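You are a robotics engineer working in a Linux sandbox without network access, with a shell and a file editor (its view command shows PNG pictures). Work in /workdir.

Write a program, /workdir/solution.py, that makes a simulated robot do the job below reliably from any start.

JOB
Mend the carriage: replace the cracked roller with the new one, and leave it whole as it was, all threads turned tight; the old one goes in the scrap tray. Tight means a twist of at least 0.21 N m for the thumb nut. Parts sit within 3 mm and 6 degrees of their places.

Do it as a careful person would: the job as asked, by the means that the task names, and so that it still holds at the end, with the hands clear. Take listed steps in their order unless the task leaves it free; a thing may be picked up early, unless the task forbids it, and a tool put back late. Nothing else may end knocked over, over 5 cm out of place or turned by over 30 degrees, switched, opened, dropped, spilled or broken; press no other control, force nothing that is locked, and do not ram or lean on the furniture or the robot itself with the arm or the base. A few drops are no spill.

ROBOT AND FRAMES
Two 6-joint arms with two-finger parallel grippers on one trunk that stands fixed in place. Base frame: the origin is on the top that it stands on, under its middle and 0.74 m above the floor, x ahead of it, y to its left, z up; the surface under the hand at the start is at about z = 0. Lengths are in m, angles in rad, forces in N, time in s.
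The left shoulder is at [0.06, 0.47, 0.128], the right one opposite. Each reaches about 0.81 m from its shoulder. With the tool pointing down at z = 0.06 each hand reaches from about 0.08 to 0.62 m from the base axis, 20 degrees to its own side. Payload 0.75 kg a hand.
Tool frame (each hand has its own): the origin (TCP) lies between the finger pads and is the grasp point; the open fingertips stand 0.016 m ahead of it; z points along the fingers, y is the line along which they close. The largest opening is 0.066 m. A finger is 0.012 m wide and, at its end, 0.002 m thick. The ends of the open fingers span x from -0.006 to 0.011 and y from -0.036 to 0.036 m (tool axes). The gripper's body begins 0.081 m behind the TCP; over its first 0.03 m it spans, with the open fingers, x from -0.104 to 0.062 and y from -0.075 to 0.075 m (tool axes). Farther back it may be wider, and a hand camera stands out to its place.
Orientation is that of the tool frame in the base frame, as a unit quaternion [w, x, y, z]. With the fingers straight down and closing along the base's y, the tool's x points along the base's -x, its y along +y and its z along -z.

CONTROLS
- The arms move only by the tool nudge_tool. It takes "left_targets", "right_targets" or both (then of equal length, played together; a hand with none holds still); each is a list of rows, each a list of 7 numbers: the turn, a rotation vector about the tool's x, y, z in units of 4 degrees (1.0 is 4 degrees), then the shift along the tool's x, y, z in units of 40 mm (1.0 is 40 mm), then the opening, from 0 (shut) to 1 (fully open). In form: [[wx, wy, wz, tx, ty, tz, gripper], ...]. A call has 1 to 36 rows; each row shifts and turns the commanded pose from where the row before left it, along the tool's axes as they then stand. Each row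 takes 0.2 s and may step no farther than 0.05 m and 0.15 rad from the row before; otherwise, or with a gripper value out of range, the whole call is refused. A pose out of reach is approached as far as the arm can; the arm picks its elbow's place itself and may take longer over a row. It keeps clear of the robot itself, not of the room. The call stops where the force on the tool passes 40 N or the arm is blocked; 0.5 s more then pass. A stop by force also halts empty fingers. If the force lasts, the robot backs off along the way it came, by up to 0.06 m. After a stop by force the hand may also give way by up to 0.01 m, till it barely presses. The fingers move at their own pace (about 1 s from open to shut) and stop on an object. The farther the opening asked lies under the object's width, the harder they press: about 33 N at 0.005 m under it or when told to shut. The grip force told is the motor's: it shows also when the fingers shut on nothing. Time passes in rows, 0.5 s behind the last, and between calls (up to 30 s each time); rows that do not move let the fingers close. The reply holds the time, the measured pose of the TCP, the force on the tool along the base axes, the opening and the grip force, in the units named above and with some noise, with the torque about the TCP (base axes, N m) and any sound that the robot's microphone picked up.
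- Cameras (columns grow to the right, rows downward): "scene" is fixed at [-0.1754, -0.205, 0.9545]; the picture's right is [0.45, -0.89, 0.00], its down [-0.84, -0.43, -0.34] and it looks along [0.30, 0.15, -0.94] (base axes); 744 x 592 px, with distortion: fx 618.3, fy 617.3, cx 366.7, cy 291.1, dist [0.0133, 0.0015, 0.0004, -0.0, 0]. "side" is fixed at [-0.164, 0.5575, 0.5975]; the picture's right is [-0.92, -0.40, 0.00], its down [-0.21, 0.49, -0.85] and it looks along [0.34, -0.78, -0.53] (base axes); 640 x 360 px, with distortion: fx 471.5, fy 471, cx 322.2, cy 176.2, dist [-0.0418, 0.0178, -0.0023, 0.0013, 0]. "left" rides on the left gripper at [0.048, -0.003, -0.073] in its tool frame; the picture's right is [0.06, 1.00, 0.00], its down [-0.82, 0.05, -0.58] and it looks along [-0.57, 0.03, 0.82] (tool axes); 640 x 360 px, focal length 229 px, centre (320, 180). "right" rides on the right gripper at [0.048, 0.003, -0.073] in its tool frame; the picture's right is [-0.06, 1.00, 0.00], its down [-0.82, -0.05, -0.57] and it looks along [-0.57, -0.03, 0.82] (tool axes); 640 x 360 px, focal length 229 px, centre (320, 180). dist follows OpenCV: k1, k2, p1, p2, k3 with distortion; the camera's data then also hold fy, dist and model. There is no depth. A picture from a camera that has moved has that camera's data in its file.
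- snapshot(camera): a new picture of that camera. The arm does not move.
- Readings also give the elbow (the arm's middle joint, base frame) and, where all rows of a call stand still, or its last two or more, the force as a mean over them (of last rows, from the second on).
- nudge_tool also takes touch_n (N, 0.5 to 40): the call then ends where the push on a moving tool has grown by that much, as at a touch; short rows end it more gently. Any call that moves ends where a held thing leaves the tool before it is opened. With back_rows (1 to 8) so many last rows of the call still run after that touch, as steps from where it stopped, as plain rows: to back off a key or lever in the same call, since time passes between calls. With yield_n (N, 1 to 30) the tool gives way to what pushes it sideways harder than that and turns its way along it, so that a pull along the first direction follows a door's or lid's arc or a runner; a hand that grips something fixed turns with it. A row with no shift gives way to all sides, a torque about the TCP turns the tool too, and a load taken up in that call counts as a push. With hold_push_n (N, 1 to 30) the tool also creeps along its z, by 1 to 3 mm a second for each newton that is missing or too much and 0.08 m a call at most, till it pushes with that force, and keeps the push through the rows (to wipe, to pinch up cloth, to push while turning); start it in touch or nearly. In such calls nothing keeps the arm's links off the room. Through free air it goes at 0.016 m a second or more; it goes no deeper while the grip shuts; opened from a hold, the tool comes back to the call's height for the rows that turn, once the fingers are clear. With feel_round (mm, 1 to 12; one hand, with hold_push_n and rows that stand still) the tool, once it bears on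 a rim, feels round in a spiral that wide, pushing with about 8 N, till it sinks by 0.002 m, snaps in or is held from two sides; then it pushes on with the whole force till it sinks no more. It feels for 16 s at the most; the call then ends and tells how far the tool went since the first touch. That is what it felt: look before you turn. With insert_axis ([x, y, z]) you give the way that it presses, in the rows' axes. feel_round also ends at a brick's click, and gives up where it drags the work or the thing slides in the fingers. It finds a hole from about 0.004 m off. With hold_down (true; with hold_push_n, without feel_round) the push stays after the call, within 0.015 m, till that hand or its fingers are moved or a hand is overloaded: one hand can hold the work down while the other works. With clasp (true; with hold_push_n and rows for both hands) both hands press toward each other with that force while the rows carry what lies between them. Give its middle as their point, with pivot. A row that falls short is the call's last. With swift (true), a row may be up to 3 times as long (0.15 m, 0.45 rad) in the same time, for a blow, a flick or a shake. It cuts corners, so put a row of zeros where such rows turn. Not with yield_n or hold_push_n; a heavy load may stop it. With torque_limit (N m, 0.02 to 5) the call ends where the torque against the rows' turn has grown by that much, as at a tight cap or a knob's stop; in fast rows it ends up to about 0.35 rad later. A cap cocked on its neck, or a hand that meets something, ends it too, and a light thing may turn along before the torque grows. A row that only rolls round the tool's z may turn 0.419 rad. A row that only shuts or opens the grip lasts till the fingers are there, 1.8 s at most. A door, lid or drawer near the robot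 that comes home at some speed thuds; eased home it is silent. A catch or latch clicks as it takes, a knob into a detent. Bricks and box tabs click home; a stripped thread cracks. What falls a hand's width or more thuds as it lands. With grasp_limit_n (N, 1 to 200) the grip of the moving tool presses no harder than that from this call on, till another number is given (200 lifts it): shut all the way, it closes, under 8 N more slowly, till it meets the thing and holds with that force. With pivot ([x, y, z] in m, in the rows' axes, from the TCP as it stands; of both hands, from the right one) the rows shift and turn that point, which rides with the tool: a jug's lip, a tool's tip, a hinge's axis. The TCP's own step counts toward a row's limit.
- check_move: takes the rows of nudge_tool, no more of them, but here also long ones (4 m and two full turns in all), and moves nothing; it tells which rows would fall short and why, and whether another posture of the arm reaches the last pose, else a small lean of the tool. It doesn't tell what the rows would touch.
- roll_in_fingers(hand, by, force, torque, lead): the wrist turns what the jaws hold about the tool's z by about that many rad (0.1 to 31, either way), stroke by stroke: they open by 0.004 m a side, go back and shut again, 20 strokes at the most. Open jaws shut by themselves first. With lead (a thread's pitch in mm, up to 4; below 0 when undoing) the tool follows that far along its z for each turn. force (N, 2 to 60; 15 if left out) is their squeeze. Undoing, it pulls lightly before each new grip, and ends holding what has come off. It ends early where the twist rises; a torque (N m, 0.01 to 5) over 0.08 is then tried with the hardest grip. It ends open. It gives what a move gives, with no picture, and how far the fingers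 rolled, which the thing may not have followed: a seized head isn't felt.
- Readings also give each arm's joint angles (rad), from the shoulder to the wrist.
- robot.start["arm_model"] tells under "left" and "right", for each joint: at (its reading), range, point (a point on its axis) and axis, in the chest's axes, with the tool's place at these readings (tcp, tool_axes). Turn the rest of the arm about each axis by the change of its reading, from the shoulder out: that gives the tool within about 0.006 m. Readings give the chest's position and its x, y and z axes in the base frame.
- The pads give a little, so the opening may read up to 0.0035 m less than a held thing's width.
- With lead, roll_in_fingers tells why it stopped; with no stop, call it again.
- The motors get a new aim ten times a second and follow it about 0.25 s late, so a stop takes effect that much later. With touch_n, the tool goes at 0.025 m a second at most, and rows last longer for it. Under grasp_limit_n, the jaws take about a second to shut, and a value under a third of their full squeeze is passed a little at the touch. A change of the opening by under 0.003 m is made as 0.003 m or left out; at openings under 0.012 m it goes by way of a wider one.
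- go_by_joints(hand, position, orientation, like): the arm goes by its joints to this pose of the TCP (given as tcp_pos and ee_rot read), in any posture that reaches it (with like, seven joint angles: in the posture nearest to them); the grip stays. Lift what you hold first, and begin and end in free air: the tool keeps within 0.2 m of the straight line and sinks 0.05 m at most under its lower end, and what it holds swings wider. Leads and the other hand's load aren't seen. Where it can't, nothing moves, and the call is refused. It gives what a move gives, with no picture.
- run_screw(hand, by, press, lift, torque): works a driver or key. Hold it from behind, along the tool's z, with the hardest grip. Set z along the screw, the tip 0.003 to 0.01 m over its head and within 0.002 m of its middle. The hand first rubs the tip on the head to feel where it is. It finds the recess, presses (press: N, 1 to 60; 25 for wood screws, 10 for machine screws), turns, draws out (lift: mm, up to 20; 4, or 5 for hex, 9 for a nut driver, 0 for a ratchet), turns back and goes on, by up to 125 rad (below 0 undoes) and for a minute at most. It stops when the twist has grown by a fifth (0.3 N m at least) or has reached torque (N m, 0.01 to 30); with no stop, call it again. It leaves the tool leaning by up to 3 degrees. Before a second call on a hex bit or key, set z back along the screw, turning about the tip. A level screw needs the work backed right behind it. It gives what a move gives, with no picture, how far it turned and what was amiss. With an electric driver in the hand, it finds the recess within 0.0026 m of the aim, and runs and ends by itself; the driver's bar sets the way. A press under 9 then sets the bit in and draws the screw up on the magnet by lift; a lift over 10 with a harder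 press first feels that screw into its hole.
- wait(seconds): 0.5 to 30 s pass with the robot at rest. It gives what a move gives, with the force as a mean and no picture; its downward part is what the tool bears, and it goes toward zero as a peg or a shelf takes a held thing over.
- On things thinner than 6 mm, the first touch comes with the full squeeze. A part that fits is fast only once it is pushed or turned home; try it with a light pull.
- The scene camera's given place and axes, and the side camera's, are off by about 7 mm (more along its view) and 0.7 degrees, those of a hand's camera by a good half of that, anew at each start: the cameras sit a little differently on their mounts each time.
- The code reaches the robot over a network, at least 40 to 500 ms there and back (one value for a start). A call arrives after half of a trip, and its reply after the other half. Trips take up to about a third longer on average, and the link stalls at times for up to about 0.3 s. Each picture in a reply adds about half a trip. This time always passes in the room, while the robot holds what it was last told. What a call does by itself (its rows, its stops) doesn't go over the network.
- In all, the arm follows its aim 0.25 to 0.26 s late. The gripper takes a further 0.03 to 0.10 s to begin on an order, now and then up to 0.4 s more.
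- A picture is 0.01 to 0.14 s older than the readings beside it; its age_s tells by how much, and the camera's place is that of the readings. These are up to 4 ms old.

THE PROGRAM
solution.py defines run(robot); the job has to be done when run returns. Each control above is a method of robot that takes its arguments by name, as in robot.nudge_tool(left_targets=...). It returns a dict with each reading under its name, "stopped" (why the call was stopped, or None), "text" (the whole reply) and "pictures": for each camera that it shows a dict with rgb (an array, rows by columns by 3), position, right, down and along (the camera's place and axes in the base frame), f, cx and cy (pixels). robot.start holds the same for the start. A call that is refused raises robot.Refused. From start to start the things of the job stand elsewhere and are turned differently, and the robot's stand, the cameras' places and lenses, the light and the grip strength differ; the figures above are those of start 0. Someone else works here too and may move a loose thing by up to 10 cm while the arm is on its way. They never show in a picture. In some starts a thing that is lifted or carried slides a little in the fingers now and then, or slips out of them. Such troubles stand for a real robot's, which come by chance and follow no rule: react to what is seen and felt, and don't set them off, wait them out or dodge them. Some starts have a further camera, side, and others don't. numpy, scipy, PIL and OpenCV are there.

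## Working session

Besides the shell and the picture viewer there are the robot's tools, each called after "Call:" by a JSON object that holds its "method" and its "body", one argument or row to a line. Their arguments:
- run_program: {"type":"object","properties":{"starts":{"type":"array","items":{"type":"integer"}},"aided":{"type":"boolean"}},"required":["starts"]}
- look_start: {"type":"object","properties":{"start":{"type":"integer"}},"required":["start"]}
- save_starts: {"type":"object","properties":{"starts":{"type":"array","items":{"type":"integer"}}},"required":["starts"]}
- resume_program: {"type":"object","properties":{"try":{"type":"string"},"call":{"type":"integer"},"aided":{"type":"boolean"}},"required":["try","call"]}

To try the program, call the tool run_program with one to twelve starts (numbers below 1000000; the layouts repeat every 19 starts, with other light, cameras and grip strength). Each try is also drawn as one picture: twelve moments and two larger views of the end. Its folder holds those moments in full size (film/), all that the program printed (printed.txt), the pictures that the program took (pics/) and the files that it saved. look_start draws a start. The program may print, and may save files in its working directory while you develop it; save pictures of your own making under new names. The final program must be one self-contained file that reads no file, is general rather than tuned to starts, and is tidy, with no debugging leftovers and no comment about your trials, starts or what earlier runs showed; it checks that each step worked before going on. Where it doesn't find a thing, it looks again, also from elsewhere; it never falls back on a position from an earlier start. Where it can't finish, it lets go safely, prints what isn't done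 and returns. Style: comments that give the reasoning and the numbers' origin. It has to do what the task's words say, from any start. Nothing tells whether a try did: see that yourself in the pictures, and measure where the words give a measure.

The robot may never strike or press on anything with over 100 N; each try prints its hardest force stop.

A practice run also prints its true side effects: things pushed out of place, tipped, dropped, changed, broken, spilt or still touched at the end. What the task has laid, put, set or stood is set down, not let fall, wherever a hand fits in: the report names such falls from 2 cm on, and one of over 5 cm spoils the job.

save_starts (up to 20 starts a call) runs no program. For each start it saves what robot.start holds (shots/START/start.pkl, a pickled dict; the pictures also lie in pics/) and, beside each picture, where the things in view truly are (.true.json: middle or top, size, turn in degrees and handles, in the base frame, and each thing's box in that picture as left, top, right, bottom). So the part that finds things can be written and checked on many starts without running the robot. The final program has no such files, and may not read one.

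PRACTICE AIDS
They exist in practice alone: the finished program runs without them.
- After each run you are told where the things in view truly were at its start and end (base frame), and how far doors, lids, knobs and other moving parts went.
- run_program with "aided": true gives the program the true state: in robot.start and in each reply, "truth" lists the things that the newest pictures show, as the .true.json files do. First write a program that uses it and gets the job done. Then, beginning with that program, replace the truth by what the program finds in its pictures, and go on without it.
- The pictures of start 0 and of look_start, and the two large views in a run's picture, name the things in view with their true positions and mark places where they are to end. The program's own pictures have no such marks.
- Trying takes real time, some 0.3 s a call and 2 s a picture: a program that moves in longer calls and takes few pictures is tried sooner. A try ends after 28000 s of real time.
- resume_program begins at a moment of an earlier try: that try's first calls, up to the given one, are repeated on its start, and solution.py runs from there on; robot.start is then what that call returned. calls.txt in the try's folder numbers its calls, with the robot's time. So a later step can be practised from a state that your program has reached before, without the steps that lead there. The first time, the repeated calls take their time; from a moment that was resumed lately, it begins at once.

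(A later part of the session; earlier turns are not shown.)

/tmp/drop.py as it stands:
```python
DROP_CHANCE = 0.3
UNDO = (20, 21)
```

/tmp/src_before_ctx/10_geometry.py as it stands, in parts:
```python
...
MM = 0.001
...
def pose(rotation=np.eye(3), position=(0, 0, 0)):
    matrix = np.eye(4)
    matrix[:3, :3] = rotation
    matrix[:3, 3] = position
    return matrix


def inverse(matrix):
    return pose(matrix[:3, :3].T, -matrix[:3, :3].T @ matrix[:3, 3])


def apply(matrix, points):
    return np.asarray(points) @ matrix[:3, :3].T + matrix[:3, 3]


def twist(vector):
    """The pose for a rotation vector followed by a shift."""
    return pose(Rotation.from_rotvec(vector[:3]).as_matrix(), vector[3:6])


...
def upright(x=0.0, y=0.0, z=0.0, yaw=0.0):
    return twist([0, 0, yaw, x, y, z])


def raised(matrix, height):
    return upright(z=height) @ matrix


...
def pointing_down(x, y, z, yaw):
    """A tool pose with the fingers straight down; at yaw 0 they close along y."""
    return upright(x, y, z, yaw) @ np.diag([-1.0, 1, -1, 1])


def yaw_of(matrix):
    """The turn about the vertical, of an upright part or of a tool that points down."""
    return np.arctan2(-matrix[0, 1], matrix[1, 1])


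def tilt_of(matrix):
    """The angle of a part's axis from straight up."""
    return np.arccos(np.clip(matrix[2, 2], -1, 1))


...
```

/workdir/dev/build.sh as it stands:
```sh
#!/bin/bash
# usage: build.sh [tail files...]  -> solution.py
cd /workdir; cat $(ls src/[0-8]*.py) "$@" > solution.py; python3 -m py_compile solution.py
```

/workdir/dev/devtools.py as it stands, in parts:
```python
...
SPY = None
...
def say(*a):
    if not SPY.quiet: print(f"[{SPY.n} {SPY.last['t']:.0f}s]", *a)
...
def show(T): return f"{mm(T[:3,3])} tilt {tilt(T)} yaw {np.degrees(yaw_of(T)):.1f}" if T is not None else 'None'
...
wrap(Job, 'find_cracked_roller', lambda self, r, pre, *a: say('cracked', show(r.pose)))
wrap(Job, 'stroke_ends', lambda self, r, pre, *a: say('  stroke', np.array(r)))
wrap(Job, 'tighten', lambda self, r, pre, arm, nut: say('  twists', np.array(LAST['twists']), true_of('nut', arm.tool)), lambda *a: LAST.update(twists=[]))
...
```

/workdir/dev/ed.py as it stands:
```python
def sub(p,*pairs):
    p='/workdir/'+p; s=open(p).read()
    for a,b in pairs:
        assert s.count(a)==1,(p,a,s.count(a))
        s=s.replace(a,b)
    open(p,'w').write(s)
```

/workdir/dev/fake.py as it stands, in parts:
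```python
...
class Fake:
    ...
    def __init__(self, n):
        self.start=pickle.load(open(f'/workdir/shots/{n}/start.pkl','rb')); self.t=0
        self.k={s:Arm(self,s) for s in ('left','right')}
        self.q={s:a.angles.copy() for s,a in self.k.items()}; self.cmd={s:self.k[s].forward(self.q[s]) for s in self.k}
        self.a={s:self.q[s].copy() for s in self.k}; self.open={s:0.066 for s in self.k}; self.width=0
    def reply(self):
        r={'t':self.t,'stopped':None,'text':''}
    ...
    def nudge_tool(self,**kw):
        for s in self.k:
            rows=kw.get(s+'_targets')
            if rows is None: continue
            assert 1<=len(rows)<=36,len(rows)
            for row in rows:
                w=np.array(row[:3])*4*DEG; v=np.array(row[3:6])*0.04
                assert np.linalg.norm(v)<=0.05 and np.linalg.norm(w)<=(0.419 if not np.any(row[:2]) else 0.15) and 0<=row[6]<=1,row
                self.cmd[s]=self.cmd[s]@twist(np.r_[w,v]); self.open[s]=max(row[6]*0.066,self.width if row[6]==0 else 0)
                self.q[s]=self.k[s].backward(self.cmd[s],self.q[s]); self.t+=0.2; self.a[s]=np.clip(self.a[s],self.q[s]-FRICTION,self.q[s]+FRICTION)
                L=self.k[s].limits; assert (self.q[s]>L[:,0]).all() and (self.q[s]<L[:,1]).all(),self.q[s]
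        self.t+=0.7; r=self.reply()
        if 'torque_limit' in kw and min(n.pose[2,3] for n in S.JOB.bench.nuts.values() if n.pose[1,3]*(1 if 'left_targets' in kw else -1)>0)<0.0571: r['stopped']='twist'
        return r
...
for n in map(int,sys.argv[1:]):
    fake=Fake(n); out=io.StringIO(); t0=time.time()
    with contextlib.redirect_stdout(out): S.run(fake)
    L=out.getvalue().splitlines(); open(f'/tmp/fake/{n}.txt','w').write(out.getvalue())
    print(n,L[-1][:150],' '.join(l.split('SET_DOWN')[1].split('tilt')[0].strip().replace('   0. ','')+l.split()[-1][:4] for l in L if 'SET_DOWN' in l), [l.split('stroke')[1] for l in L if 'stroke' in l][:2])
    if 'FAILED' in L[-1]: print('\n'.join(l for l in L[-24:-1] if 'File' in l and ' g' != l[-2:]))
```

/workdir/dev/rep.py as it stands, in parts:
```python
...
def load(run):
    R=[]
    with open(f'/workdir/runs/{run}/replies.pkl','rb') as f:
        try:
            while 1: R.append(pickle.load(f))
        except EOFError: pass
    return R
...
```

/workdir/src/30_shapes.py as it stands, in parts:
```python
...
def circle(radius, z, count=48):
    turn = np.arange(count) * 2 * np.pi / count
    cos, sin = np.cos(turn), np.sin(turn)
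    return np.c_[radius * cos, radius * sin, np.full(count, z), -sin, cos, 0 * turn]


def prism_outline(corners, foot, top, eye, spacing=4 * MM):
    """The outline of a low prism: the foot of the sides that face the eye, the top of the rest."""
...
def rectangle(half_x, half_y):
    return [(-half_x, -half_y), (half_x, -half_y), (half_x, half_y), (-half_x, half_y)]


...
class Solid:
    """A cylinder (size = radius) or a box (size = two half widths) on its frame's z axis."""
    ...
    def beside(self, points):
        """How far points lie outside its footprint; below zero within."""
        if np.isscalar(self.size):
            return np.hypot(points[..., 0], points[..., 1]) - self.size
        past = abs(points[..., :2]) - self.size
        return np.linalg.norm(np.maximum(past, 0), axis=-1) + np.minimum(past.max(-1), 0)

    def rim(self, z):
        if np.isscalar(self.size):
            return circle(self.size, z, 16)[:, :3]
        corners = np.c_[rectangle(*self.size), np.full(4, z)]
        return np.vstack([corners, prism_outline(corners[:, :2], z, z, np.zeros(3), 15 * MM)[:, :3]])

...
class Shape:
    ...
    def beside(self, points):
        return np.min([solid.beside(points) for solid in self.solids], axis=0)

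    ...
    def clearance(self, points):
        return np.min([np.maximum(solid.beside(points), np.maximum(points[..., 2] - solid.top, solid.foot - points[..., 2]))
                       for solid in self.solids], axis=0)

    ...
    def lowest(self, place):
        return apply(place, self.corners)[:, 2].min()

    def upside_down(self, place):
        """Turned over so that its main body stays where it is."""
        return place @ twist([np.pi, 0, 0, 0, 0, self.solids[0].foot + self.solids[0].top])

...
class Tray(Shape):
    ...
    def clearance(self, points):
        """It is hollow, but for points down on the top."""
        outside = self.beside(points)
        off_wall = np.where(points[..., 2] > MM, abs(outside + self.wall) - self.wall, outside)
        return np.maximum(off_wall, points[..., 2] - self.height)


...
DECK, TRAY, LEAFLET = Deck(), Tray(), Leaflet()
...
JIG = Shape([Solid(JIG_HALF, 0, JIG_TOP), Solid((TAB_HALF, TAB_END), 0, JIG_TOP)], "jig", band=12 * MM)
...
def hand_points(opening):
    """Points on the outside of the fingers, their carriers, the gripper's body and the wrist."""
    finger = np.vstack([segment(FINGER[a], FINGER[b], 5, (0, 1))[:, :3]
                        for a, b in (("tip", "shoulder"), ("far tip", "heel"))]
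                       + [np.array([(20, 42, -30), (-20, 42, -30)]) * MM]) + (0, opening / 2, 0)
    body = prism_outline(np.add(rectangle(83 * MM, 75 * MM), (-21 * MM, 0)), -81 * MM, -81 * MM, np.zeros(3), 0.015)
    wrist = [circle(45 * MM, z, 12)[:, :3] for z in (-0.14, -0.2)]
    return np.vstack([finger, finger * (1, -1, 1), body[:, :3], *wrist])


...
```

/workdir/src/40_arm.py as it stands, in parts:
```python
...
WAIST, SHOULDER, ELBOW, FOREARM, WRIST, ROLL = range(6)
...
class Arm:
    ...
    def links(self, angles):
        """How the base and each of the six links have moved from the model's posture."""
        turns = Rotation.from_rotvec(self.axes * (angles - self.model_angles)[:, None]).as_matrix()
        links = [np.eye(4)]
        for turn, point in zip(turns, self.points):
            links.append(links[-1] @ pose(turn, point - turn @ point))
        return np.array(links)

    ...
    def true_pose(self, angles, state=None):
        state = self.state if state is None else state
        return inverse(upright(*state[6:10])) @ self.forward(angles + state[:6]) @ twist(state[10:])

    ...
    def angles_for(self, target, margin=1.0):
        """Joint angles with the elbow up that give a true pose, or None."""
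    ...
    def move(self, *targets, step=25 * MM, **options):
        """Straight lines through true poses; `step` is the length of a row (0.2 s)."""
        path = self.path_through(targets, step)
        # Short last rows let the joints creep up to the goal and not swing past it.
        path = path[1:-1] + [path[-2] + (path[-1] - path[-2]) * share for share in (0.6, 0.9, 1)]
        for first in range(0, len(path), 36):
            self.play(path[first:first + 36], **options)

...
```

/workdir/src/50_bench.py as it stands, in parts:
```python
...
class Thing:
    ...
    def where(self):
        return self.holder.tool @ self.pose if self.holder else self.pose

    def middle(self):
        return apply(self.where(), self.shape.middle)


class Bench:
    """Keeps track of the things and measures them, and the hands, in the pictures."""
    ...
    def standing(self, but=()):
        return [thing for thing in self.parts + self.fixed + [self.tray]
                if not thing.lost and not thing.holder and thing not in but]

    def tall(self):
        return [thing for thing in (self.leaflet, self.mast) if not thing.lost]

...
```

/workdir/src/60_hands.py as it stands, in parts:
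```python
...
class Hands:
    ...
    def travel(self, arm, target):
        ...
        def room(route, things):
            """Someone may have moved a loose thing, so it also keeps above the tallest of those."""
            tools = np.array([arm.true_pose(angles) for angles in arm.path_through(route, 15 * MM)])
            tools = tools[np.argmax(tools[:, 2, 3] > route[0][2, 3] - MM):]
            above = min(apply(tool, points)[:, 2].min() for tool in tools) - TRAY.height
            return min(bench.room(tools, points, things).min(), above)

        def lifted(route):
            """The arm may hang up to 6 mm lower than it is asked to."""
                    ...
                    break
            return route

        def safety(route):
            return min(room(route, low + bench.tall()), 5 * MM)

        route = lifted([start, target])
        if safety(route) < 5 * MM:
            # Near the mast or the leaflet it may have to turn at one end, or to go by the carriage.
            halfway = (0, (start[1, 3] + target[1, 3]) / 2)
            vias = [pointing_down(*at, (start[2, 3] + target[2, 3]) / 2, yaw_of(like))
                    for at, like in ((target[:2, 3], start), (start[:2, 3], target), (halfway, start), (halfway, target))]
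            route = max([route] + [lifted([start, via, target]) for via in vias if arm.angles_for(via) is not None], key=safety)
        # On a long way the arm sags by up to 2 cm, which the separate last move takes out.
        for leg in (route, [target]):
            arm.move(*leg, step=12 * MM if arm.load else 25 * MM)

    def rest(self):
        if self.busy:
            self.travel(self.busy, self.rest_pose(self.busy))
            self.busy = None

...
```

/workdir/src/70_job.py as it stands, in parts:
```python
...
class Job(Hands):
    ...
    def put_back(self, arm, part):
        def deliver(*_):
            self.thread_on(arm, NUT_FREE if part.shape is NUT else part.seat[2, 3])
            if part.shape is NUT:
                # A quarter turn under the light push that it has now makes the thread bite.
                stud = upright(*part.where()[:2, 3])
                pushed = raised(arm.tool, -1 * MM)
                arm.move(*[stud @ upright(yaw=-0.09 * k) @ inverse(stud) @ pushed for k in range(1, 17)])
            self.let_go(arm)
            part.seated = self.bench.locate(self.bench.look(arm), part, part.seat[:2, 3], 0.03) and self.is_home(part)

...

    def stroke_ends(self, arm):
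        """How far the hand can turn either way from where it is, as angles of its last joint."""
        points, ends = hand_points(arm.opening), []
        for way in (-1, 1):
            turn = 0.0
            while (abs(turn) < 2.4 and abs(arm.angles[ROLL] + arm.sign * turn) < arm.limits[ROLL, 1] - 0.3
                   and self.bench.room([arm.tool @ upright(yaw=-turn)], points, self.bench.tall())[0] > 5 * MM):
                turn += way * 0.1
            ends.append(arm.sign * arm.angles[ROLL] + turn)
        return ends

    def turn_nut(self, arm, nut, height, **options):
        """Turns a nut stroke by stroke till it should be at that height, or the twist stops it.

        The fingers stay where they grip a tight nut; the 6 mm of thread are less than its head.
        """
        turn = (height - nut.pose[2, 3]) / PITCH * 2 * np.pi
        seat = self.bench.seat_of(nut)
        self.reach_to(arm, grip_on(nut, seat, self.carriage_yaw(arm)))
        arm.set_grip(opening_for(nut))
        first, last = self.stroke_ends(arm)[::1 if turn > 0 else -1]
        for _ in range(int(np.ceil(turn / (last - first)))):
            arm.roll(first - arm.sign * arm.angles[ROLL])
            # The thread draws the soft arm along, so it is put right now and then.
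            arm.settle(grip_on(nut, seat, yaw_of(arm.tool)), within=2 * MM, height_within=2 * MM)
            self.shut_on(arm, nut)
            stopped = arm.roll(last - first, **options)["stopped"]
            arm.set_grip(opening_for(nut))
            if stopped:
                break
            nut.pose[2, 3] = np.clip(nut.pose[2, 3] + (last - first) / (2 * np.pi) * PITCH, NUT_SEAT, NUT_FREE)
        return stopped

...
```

View /workdir/shots/12/pics/000_scene.png

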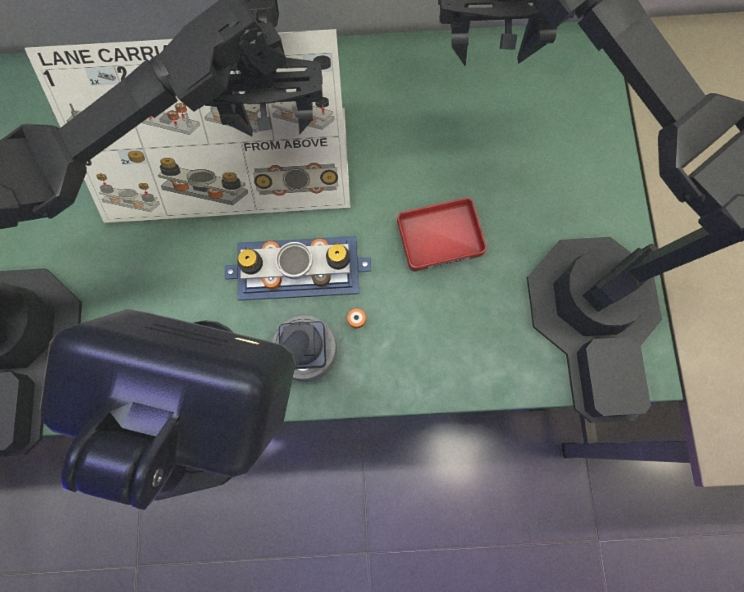

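```bash
cd /workdir && cat > dev/fake_extra.py <<'E'
FUZZ=float(os.environ.get('FUZZ',0)); SEED=int(os.environ.get('SEED',0))
def settle_pose(part,T):
    t=np.degrees(tilt_of(T)); mid=apply(T,part.shape.middle); ax=T[:3,2]
    goal=ax*((0,0,1) if t<45 or t>135 else (1,1,0)); R=Rotation.align_vectors([goal],[ax])[0].as_matrix()
    T=pose(R,mid-R@mid)@T
    if not part.shape.boss and T[2,2]<-0.5: T=part.shape.upside_down(T)
    return raised(T,-part.shape.lowest(T))
def locate(self,picture,part,*a):
    part.lost=False
    if part.shape is not TRAY and JIG.beside(part.middle())>0: part.pose=settle_pose(part,part.pose)
    return True
Bench.locate=locate
_carry=Job.carry
def carry(self,arm,part,*a):
    b=self.bench
    if not part.seated and not part.holder and RNG.random()<FUZZ:
        for _ in range(200):
            d=RNG.normal(size=2); d*=RNG.uniform(0.03,0.1)/np.linalg.norm(d); kind=RNG.choice([0,0,0,1,2]) if part.shape.round else 0
            T=upright(*part.pose[:2,3]+d,0,RNG.uniform(-3,3) if part.shape.round else yaw_of(part.pose)+RNG.uniform(-.5,.5))@twist([kind*np.pi/2,0,0,0,0,0]); T=settle_pose(part,T)
            base=apply(inverse(b.mast.pose),T[:3,3])
            if base[0]>0.01 and abs(base[1])<0.4 and b.room([T],part.shape.corners,b.standing([part]))[0]>0.008:
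                part.pose=T; S.say('FUZZ',part.name,S.show(T),np.degrees(tilt_of(T))); break
    return _carry(self,arm,part,*a)
Job.carry=carry
def monitor(fake,s):
    J=S.JOB; b=J.bench
    if b.mast.lost: return
    arm=[a for a in J.arms.values() if a.side==s][0]; T=arm.true_pose(fake.a[s]); P=hand_points(fake.open[s])
    if arm.load: P=np.vstack([P,apply(arm.load.pose,arm.load.shape.corners)])
    P=apply(T,P); K=arm.links(fake.a[s]); fore=np.linspace(*(apply(K[j],arm.points[j]) for j in (ELBOW,WRIST)),12)
    g={'fore':np.hypot(*fore.T[:2]).min()-0.037}
    for t in b.tall()+[b.tray]+list(b.feet.values()): g[t.name[:4]]=t.shape.clearance(apply(inverse(t.pose),P)).min()
    g['lfore']=LEAFLET.clearance(apply(inverse(b.leaflet.pose)@inverse(upright(*arm.state[6:10])),fore)).min()-0.03 if not b.leaflet.lost else 1
    if getattr(S.SPY,'travelling',0): g['parts']=min([t.shape.clearance(apply(inverse(t.pose),P)).min() for t in b.parts if not t.holder and not t.lost])
    for k,v in g.items():
        if v<fake.least.get(k,(1,))[0]: fake.least[k]=(v,S.SPY.n)
E
python3 - <<'E'
import sys; sys.path.insert(0,'dev')
from ed import sub
sub('dev/fake.py',
("self.width=0\n","self.width=0; self.least={}\n"),
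("assert (self.q[s]>L[:,0]).all() and (self.q[s]<L[:,1]).all(),self.q[s]\n","assert (self.q[s]>L[:,0]).all() and (self.q[s]<L[:,1]).all(),self.q[s]\n                if any(row[3:6]) or any(row[:3]): monitor(self,s)\n"),
("    fake=Fake(n);","    RNG=np.random.default_rng([n,SEED]); fake=Fake(n);"),
("open(f'/tmp/fake/{n}.txt','w')","open(f'/tmp/fake/{n}_{SEED}.txt','w')"))
s=open('dev/fake.py').read(); a=s.index("    print(n,L[-1][:150]"); b=s.index("    if 'FAILED'")
s=s[:a]+"    print(n,SEED,L[-1][:170].split(' sim')[0],' '.join(f'{k}{v*1000:.0f}@{c}' for k,(v,c) in fake.least.items() if v<0.005),[l[:70] for l in L if 'trying again' in l][:3],flush=True)\n"
open('dev/fake.py','w').write(s)
E
(FUZZ=0.7 SEED=1 python3 dev/fake.py 12 7 5 9 17 0 1 2 3 > /tmp/f1.txt 2>&1 & FUZZ=0.7 SEED=1 python3 dev/fake.py 4 6 8 10 11 13 14 15 16 18 > /tmp/f2.txt 2>&1; wait; cat /tmp/f1.txt /tmp/f2.txt | sed 's/  */ /g' | cut -c1-300)
```

```text
12 1 DONE call 501 mast-13@276 []
7 1 DONE call 452 []
5 1 DONE call 467 []
9 1 DONE call 442 []
17 1 DONE call 482 mast1@430 []
0 1 DONE call 411 []
1 1 DONE call 428 []
2 1 DONE call 432 []
3 1 DONE call 424 []
4 1 DONE call 460 []
6 1 DONE call 425 []
8 1 DONE call 480 []
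10 1 DONE call 445 []
11 1 DONE call 415 []
13 1 DONE call 441 []
14 1 DONE call 433 []
15 1 DONE call 435 []
16 1 DONE call 411 []
18 1 DONE call 423 []
```

```bash
cd /workdir && awk '/FUZZ new roller/{p=1} /PUT_BACK.*deck/{p=0} p' /tmp/fake/12_1.txt | sed 's/  */ /g' | cut -c1-170 | head -24; (for s in 2 3; do FUZZ=0.8 SEED=$s python3 dev/fake.py 12 7 5 9 17 0 1 2 3; done > /tmp/f1.txt 2>&1 & for s in 2 3; do FUZZ=0.8 SEED=$s python3 dev/fake.py 4 6 8 10 11 13 14 15 16 18; done > /tmp/f2.txt 2>&1; wait; cat /tmp/f1.txt /tmp/f2.txt | sed 's/  */ /g' | cut -c1-300 | grep -v "DONE call [0-9]* \[\]")
```

```text
[267 448s] FUZZ new roller [-126. -101.1 0. ] tilt [0. 0.] yaw -140.9 1.4787793334710982e-06
[267 448s] best grip right [-126. -101.1 19. ] tilt [-0. -0.] yaw 129.1 0.6
[267 448s] best grip left None -1000.0
[267 448s] TAKE right new roller
[267 448s] best grip right [-126. -101.1 19. ] tilt [-0. -0.] yaw 129.1 0.6
[270 456s] best grip right [-126. -101.1 19. ] tilt [-0. -0.] yaw 129.1 0.6
[271 457s] settle True in 0 off [-0.1 -0. -0. ] tilt [0. 0.]
[272 459s] settle True in 0 off [-0.1 0.3 0.4] tilt [ 0. -0.1]
[273 460s] grip 29.0 0 N [-126.1 -100.9 19.4] tilt [ 0. -0.1] yaw 129.1 F [0 0 0]
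[275 462s] THREAD_ON right 0.018
[279 469s] settle True in 1 off [-0.1 -0.1 -0. ] tilt [0.1 0.5]
[280 469s] settle True in 0 off [-0.1 -0.1 -0. ] tilt [0.1 0.5]
[281 471s] move [-24. -39.7 48.4] tilt [0.1 0.6] yaw 90.0 off [-0. -0.1 0. ] F [0 0 0]
[283 473s] move [-24. -39.8 36.1] tilt [0.1 0.6] yaw 90.0 off [-0. -0.1 0.2] F [0 0 0]
17 2 DONE call 465 mast1@413 []
17 3 DONE call 517 mast2@465 []
```

```bash
cd /workdir && python3 - <<'E'
import sys; sys.path.insert(0,'dev')
from ed import sub
s=open('src/60_hands.py').read()
a=s.index('        def safety(route):'); b=s.index('        # On a long way the arm sags')
s=s[:a]+'''        # Near the mast or the leaflet it may have to turn at one end, or to go by the carriage.
        (x0, y0, z0), (x1, y1, z1) = start[:3, 3], target[:3, 3]
        vias = [pointing_down(*at, (z0 + z1) / 2, yaw_of(like)) for like in (start, target)
                for at in ((x1, y1) if like is start else (x0, y0), (0, (y0 + y1) / 2), (0, y0), (0, y1))]
        most = -np.inf
        for via in [[]] + [[via] for via in vias if arm.angles_for(via) is not None]:
            way = lifted([start, *via, target])
            gap = room(way, low + bench.tall())
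            if gap > most + MM:
                route, most = way, gap
            if most > 5 * MM:
                break
'''+s[b:]
open('src/60_hands.py','w').write(s)
E
dev/build.sh dev/devtools.py; (FUZZ=0.7 SEED=1 python3 dev/fake.py 12 17 & FUZZ=0.8 SEED=4 python3 dev/fake.py 12 7 5; wait) | cut -c1-300; cp /workdir/src/20_picture.py /tmp/pic.bak; python3 dev/evalc.py buffer | tail -12
```

```text
12 1 DONE call 501 mast-11@268 []
12 4 DONE call 541  []
17 1 DONE call 482 mast1@430 []
7 4 DONE call 477 mast-12@246 []
5 4 DONE call 485  []
buffer 11 103 held tilt 2/9 [-0.4 -1.6  0.4] d 94 [  21. -225.   42.] 
buffer 2 96 held tilt 1/11 [-0.6 -1.6  0.4] d 103 [  10. -245.   45.] 
buffer 2 300 held tilt 1/7 [-0.4  0.2 -0.5] d 95 [ 1. 71. 76.] 
buffer 2 303 held tilt 2/8 [0.5 0.1 0.1] d 96 [ 0. 69. 67.] 
buffer 3 307 held tilt 2/12 [-0.1  0.5 -0.6] d 100 [-17. 179.  42.] 
buffer 3 320 held tilt 1/7 [-0.5  0.7 -0.5] d 100 [ 2. 72. 80.] 
buffer 3 349 held tilt 9/2 [-0.9 -0.4 -0.9] d 98 [  0. -71.  76.] 
buffer 3 353 held tilt 2/12 [-0.4  0.4 -0.5] d 98 [ -1. -69.  68.] 
buffer 6 198 held tilt 10/0 [-0.1  0.5 -0. ] d 100 [ 0. 71. 77.] 
buffer 9 414 held tilt 2/8 [ 0.1 -0.7  0.3] d 93 [  0. -68.  75.] 
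buffer 9 417 held tilt 2/10 [-0.6 -0.5 -0.2] d 92 [  1. -68.  69.] 
buffer bad 15 of 192 held err med [-0.3  0.1 -0.1  0.6] p90 [0.6 1.1 0.8 5.4] 14s
```

```bash
cd /workdir && python3 - <<'E'
import sys; sys.path.insert(0,'dev')
from ed import sub
sub('src/30_shapes.py',
('''    """Points on the outside of the fingers, their carriers, the gripper's body and the wrist."""''',
'''    """Points of the fingers, their carriers, the gripper's body and the wrist, too close for the mast to fit between."""'''),
('''    body = prism_outline(np.add(rectangle(83 * MM, 75 * MM), (-21 * MM, 0)), -81 * MM, -81 * MM, np.zeros(3), 0.015)
    wrist = [circle(45 * MM, z, 12)[:, :3] for z in (-0.14, -0.2)]
    return np.vstack([finger, finger * (1, -1, 1), body[:, :3], *wrist])
''','''    body = [Solid((83 * MM - inset, 75 * MM - inset), 0, 0).rim(-81 * MM) - (21 * MM, 0, 0) for inset in (0, 28 * MM)]
    wrist = [circle(45 * MM, z, 12)[:, :3] for z in (-0.14, -0.2)]
    return np.vstack([finger, finger * (1, -1, 1), *body, *wrist])
'''))
E
dev/build.sh dev/devtools.py; (FUZZ=0.7 SEED=1 python3 dev/fake.py 12 17; python3 dev/fake.py 12 7 & FUZZ=0.8 SEED=4 python3 dev/fake.py 12 7 5; wait) | cut -c1-300;  grep -A8 "FUZZ new" /tmp/fake/12_1.txt | cut -c1-150
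```

```text
12 1 DONE call 510  []
17 1 DONE call 482 mast-2@434 []
12 0 DONE call 496  []
12 4 DONE call 548  []
7 0 DONE call 440 leaf1@332 []
7 4 DONE call 477 leaf1@369 mast-0@239 []
5 4 DONE call 485  []
[271 452s] FUZZ new roller [-126.  -101.1    0. ] tilt [0. 0.] yaw -140.9 1.4787793334710982e-06
[271 452s]     best grip right [-126.  -101.1   19. ] tilt [-0. -0.] yaw -65.9 4.0
[271 452s]     best grip left None -1000.0
[271 452s] TAKE right new roller
[271 452s]     best grip right [-126.  -101.1   19. ] tilt [-0. -0.] yaw -65.9 4.0
[274 458s]     best grip right [-126.  -101.1   19. ] tilt [-0. -0.] yaw -65.9 4.0
[275 459s]     settle True in 0 off [ 0.1  0.  -0. ] tilt [-0. -0.]
[276 461s]     settle True in 0 off [0.1 0.3 0.4] tilt [-0.  -0.1]
[277 462s]     grip 29.0 0 N [-125.9 -100.8   19.4] tilt [-0.  -0.1] yaw -65.9 F [0 0 0]
```

```bash
cd /workdir && awk '{ if (match($0,/^\[[0-9]+ /)) n=substr($0,2,RLENGTH-2)+0; if (n>=318 && n<=340) print }' /tmp/fake/7_0.txt | sed 's/  */ /g' | cut -c1-150; grep leaflet /tmp/fake/7_0.txt; grep stroke /tmp/fake/7_0.txt
```

```text
[320 543s] settle True in 0 off [-0.3 0.1 -0. ] tilt [-0. 0.]
[321 545s] settle True in 0 off [-0.2 0.4 0.4] tilt [-0. -0.1]
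[322 546s] grip 26.6 0 N [ -14.8 -177.7 20.9] tilt [-0. -0.1] yaw 90.0 F [0 0 0]
[324 548s] THREAD_ON right 0.063
[328 555s] settle True in 1 off [-0. -0. -0.] tilt [0.1 0.6]
[329 555s] settle True in 0 off [-0. -0. -0.] tilt [0.1 0.6]
[330 557s] move [ 0. -69.5 82. ] tilt [0.1 0.6] yaw 90.0 off [-0. -0. 0.1] F [0 0 0]
[338 570s] TURN_NUT right right thumb nut 0.055
[339 571s] settle True in 0 off [-0.1 0.1 -0. ] tilt [ 0.1 -0. ]
[340 573s] settle True in 0 off [-0. 0.3 0.4] tilt [ 0. -0.1]
[3 9s] leaflet False [104. 128.   0.] tilt [ 0. -0.] yaw -9.0 mast [-179.5  -58.     0. ] tilt [0. 0.] yaw -0.0
[23 47s]   stroke [-0.44  2.66]
[126 215s]   stroke [-2.74  2.06]
[341 574s]   stroke [-0.44  2.66]
[405 677s]   stroke [-2.74  2.06]
```

```bash
cd /workdir && python3 - <<'E'
import sys; sys.path.insert(0,'dev')
from ed import sub
sub('src/70_job.py',
('''                stud = upright(*part.where()[:2, 3])
                pushed = raised(arm.tool, -1 * MM)
                arm.move(*[stud @ upright(yaw=-0.09 * k) @ inverse(stud) @ pushed for k in range(1, 17)])
''','''                stud, pushed = upright(*part.where()[:2, 3]), raised(arm.tool, -1 * MM)
                turns = np.linspace(0, max(-1.44, self.free_turns(arm)[0]), 17)[1:]
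                arm.move(*[stud @ upright(yaw=turn) @ inverse(stud) @ pushed for turn in turns])
'''),
('''    def stroke_ends(self, arm):
        """How far the hand can turn either way from where it is, as angles of its last joint."""
        points, ends = hand_points(arm.opening), []
        for way in (-1, 1):
            turn = 0.0
            while (abs(turn) < 2.4 and abs(arm.angles[ROLL] + arm.sign * turn) < arm.limits[ROLL, 1] - 0.3
                   and self.bench.room([arm.tool @ upright(yaw=-turn)], points, self.bench.tall())[0] > 5 * MM):
                turn += way * 0.1
            ends.append(arm.sign * arm.angles[ROLL] + turn)
        return ends
''','''    def free_turns(self, arm):
        """How far the hand can turn clockwise (below zero) and anticlockwise from where it is."""
        ends = []
        for turns in np.arange(1, 25) * np.array([[-0.1], [0.1]]):
            tools = [arm.tool @ upright(yaw=-turn) for turn in turns]
            free = ((abs(arm.angles[ROLL] + arm.sign * turns) < arm.limits[ROLL, 1] - 0.25)
                    & (self.bench.room(tools, hand_points(arm.opening), self.bench.tall()) > 2 * MM))
            ends.append(turns[0] * max(2, np.cumprod(free).sum()))
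        return np.array(ends)
'''),
('''        first, last = self.stroke_ends(arm)[::1 if turn > 0 else -1]
''','''        first, last = arm.sign * arm.angles[ROLL] + self.free_turns(arm)[::1 if turn > 0 else -1]
'''))
sub('dev/devtools.py',("'stroke_ends'","'free_turns'"))
E
dev/build.sh dev/devtools.py; (python3 dev/fake.py 12 7 5 & python3 dev/fake.py 9 17 0; wait) | cut -c1-300; for n in 12 7 5 9 17 0; do grep stroke /tmp/fake/${n}_0.txt | sed 's/.*stroke//' | tr '\n' ' '; echo; done
```

```text
9 0 DONE call 407  []
12 0 DONE call 492  []
17 0 DONE call 455  []
7 0 DONE call 440  []
0 0 DONE call 411  []
5 0 DONE call 431  []
 [-2.4  0.3]  [-0.4  2.4]  [-2.4  0.3]  [-2.4  0.3]  [-0.4  2.4]  [-0.4  2.4] 
 [-0.7  2.4]  [-2.4  2.4]  [-0.7  2.4]  [-0.7  2.4]  [-2.4  2.4]  [-2.4  2.4] 
 [-2.4  2.4]  [-2.4  1. ]  [-2.4  2.4]  [-2.4  2.4]  [-2.4  2.4]  [-2.4  1. ] 
 [-2.4  2.4]  [-2.4  2.4]  [-2.4  2.4]  [-2.4  2.4]  [-2.4  2.4]  [-2.4  2.4] 
 [-2.4  2.4]  [-0.4  2.4]  [-2.4  2.4]  [-2.4  2.4]  [-0.5  2.4]  [-0.4  2.4] 
 [-2.4  2.4]  [-2.4  2.4]  [-2.4  2.4]  [-2.4  2.4]  [-2.4  2.4]  [-2.4  2.4] 
```

```bash
cd /workdir && python3 - <<'E'
import sys; sys.path.insert(0,'dev')
from ed import sub
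sub('src/70_job.py',
('''                # A quarter turn under the light push that it has now makes the thread bite.
                stud, pushed = upright(*part.where()[:2, 3]), raised(arm.tool, -1 * MM)
                turns = np.linspace(0, max(-1.44, self.free_turns(arm)[0]), 17)[1:]
                arm.move(*[stud @ upright(yaw=turn) @ inverse(stud) @ pushed for turn in turns])
''','''                self.start_thread(arm)
'''),
('''    def turn_nut(self''','''    def start_thread(self, arm):
        """A quarter turn under a light push makes the thread bite; short of room, it turns back first."""
        stud, pushed = upright(*arm.load.where()[:2, 3]), raised(arm.tool, -1 * MM)
        onward, back = self.free_turns(arm)
        back = np.clip(np.pi / 2 + onward, 0, back)
        turns = np.r_[np.arange(0, back, 0.09), np.arange(back, max(back - np.pi / 2, onward), -0.09)][1:]
        arm.move(*[stud @ upright(yaw=turn) @ inverse(stud) @ pushed for turn in turns])

    def turn_nut(self'''))
E
dev/build.sh dev/devtools.py; (python3 dev/fake.py 12 7 & python3 dev/fake.py 17 0; wait) | cut -c1-300; printf 'DROP_CHANCE = 0.0\nUNDO = (38, 39)\n' > /tmp/drop.py; dev/build.sh dev/devtools.py /tmp/drop.py
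```

```text
17 0 DONE call 447  []
12 0 DONE call 492  []
0 0 DONE call 407  []
7 0 DONE call 436  []
```

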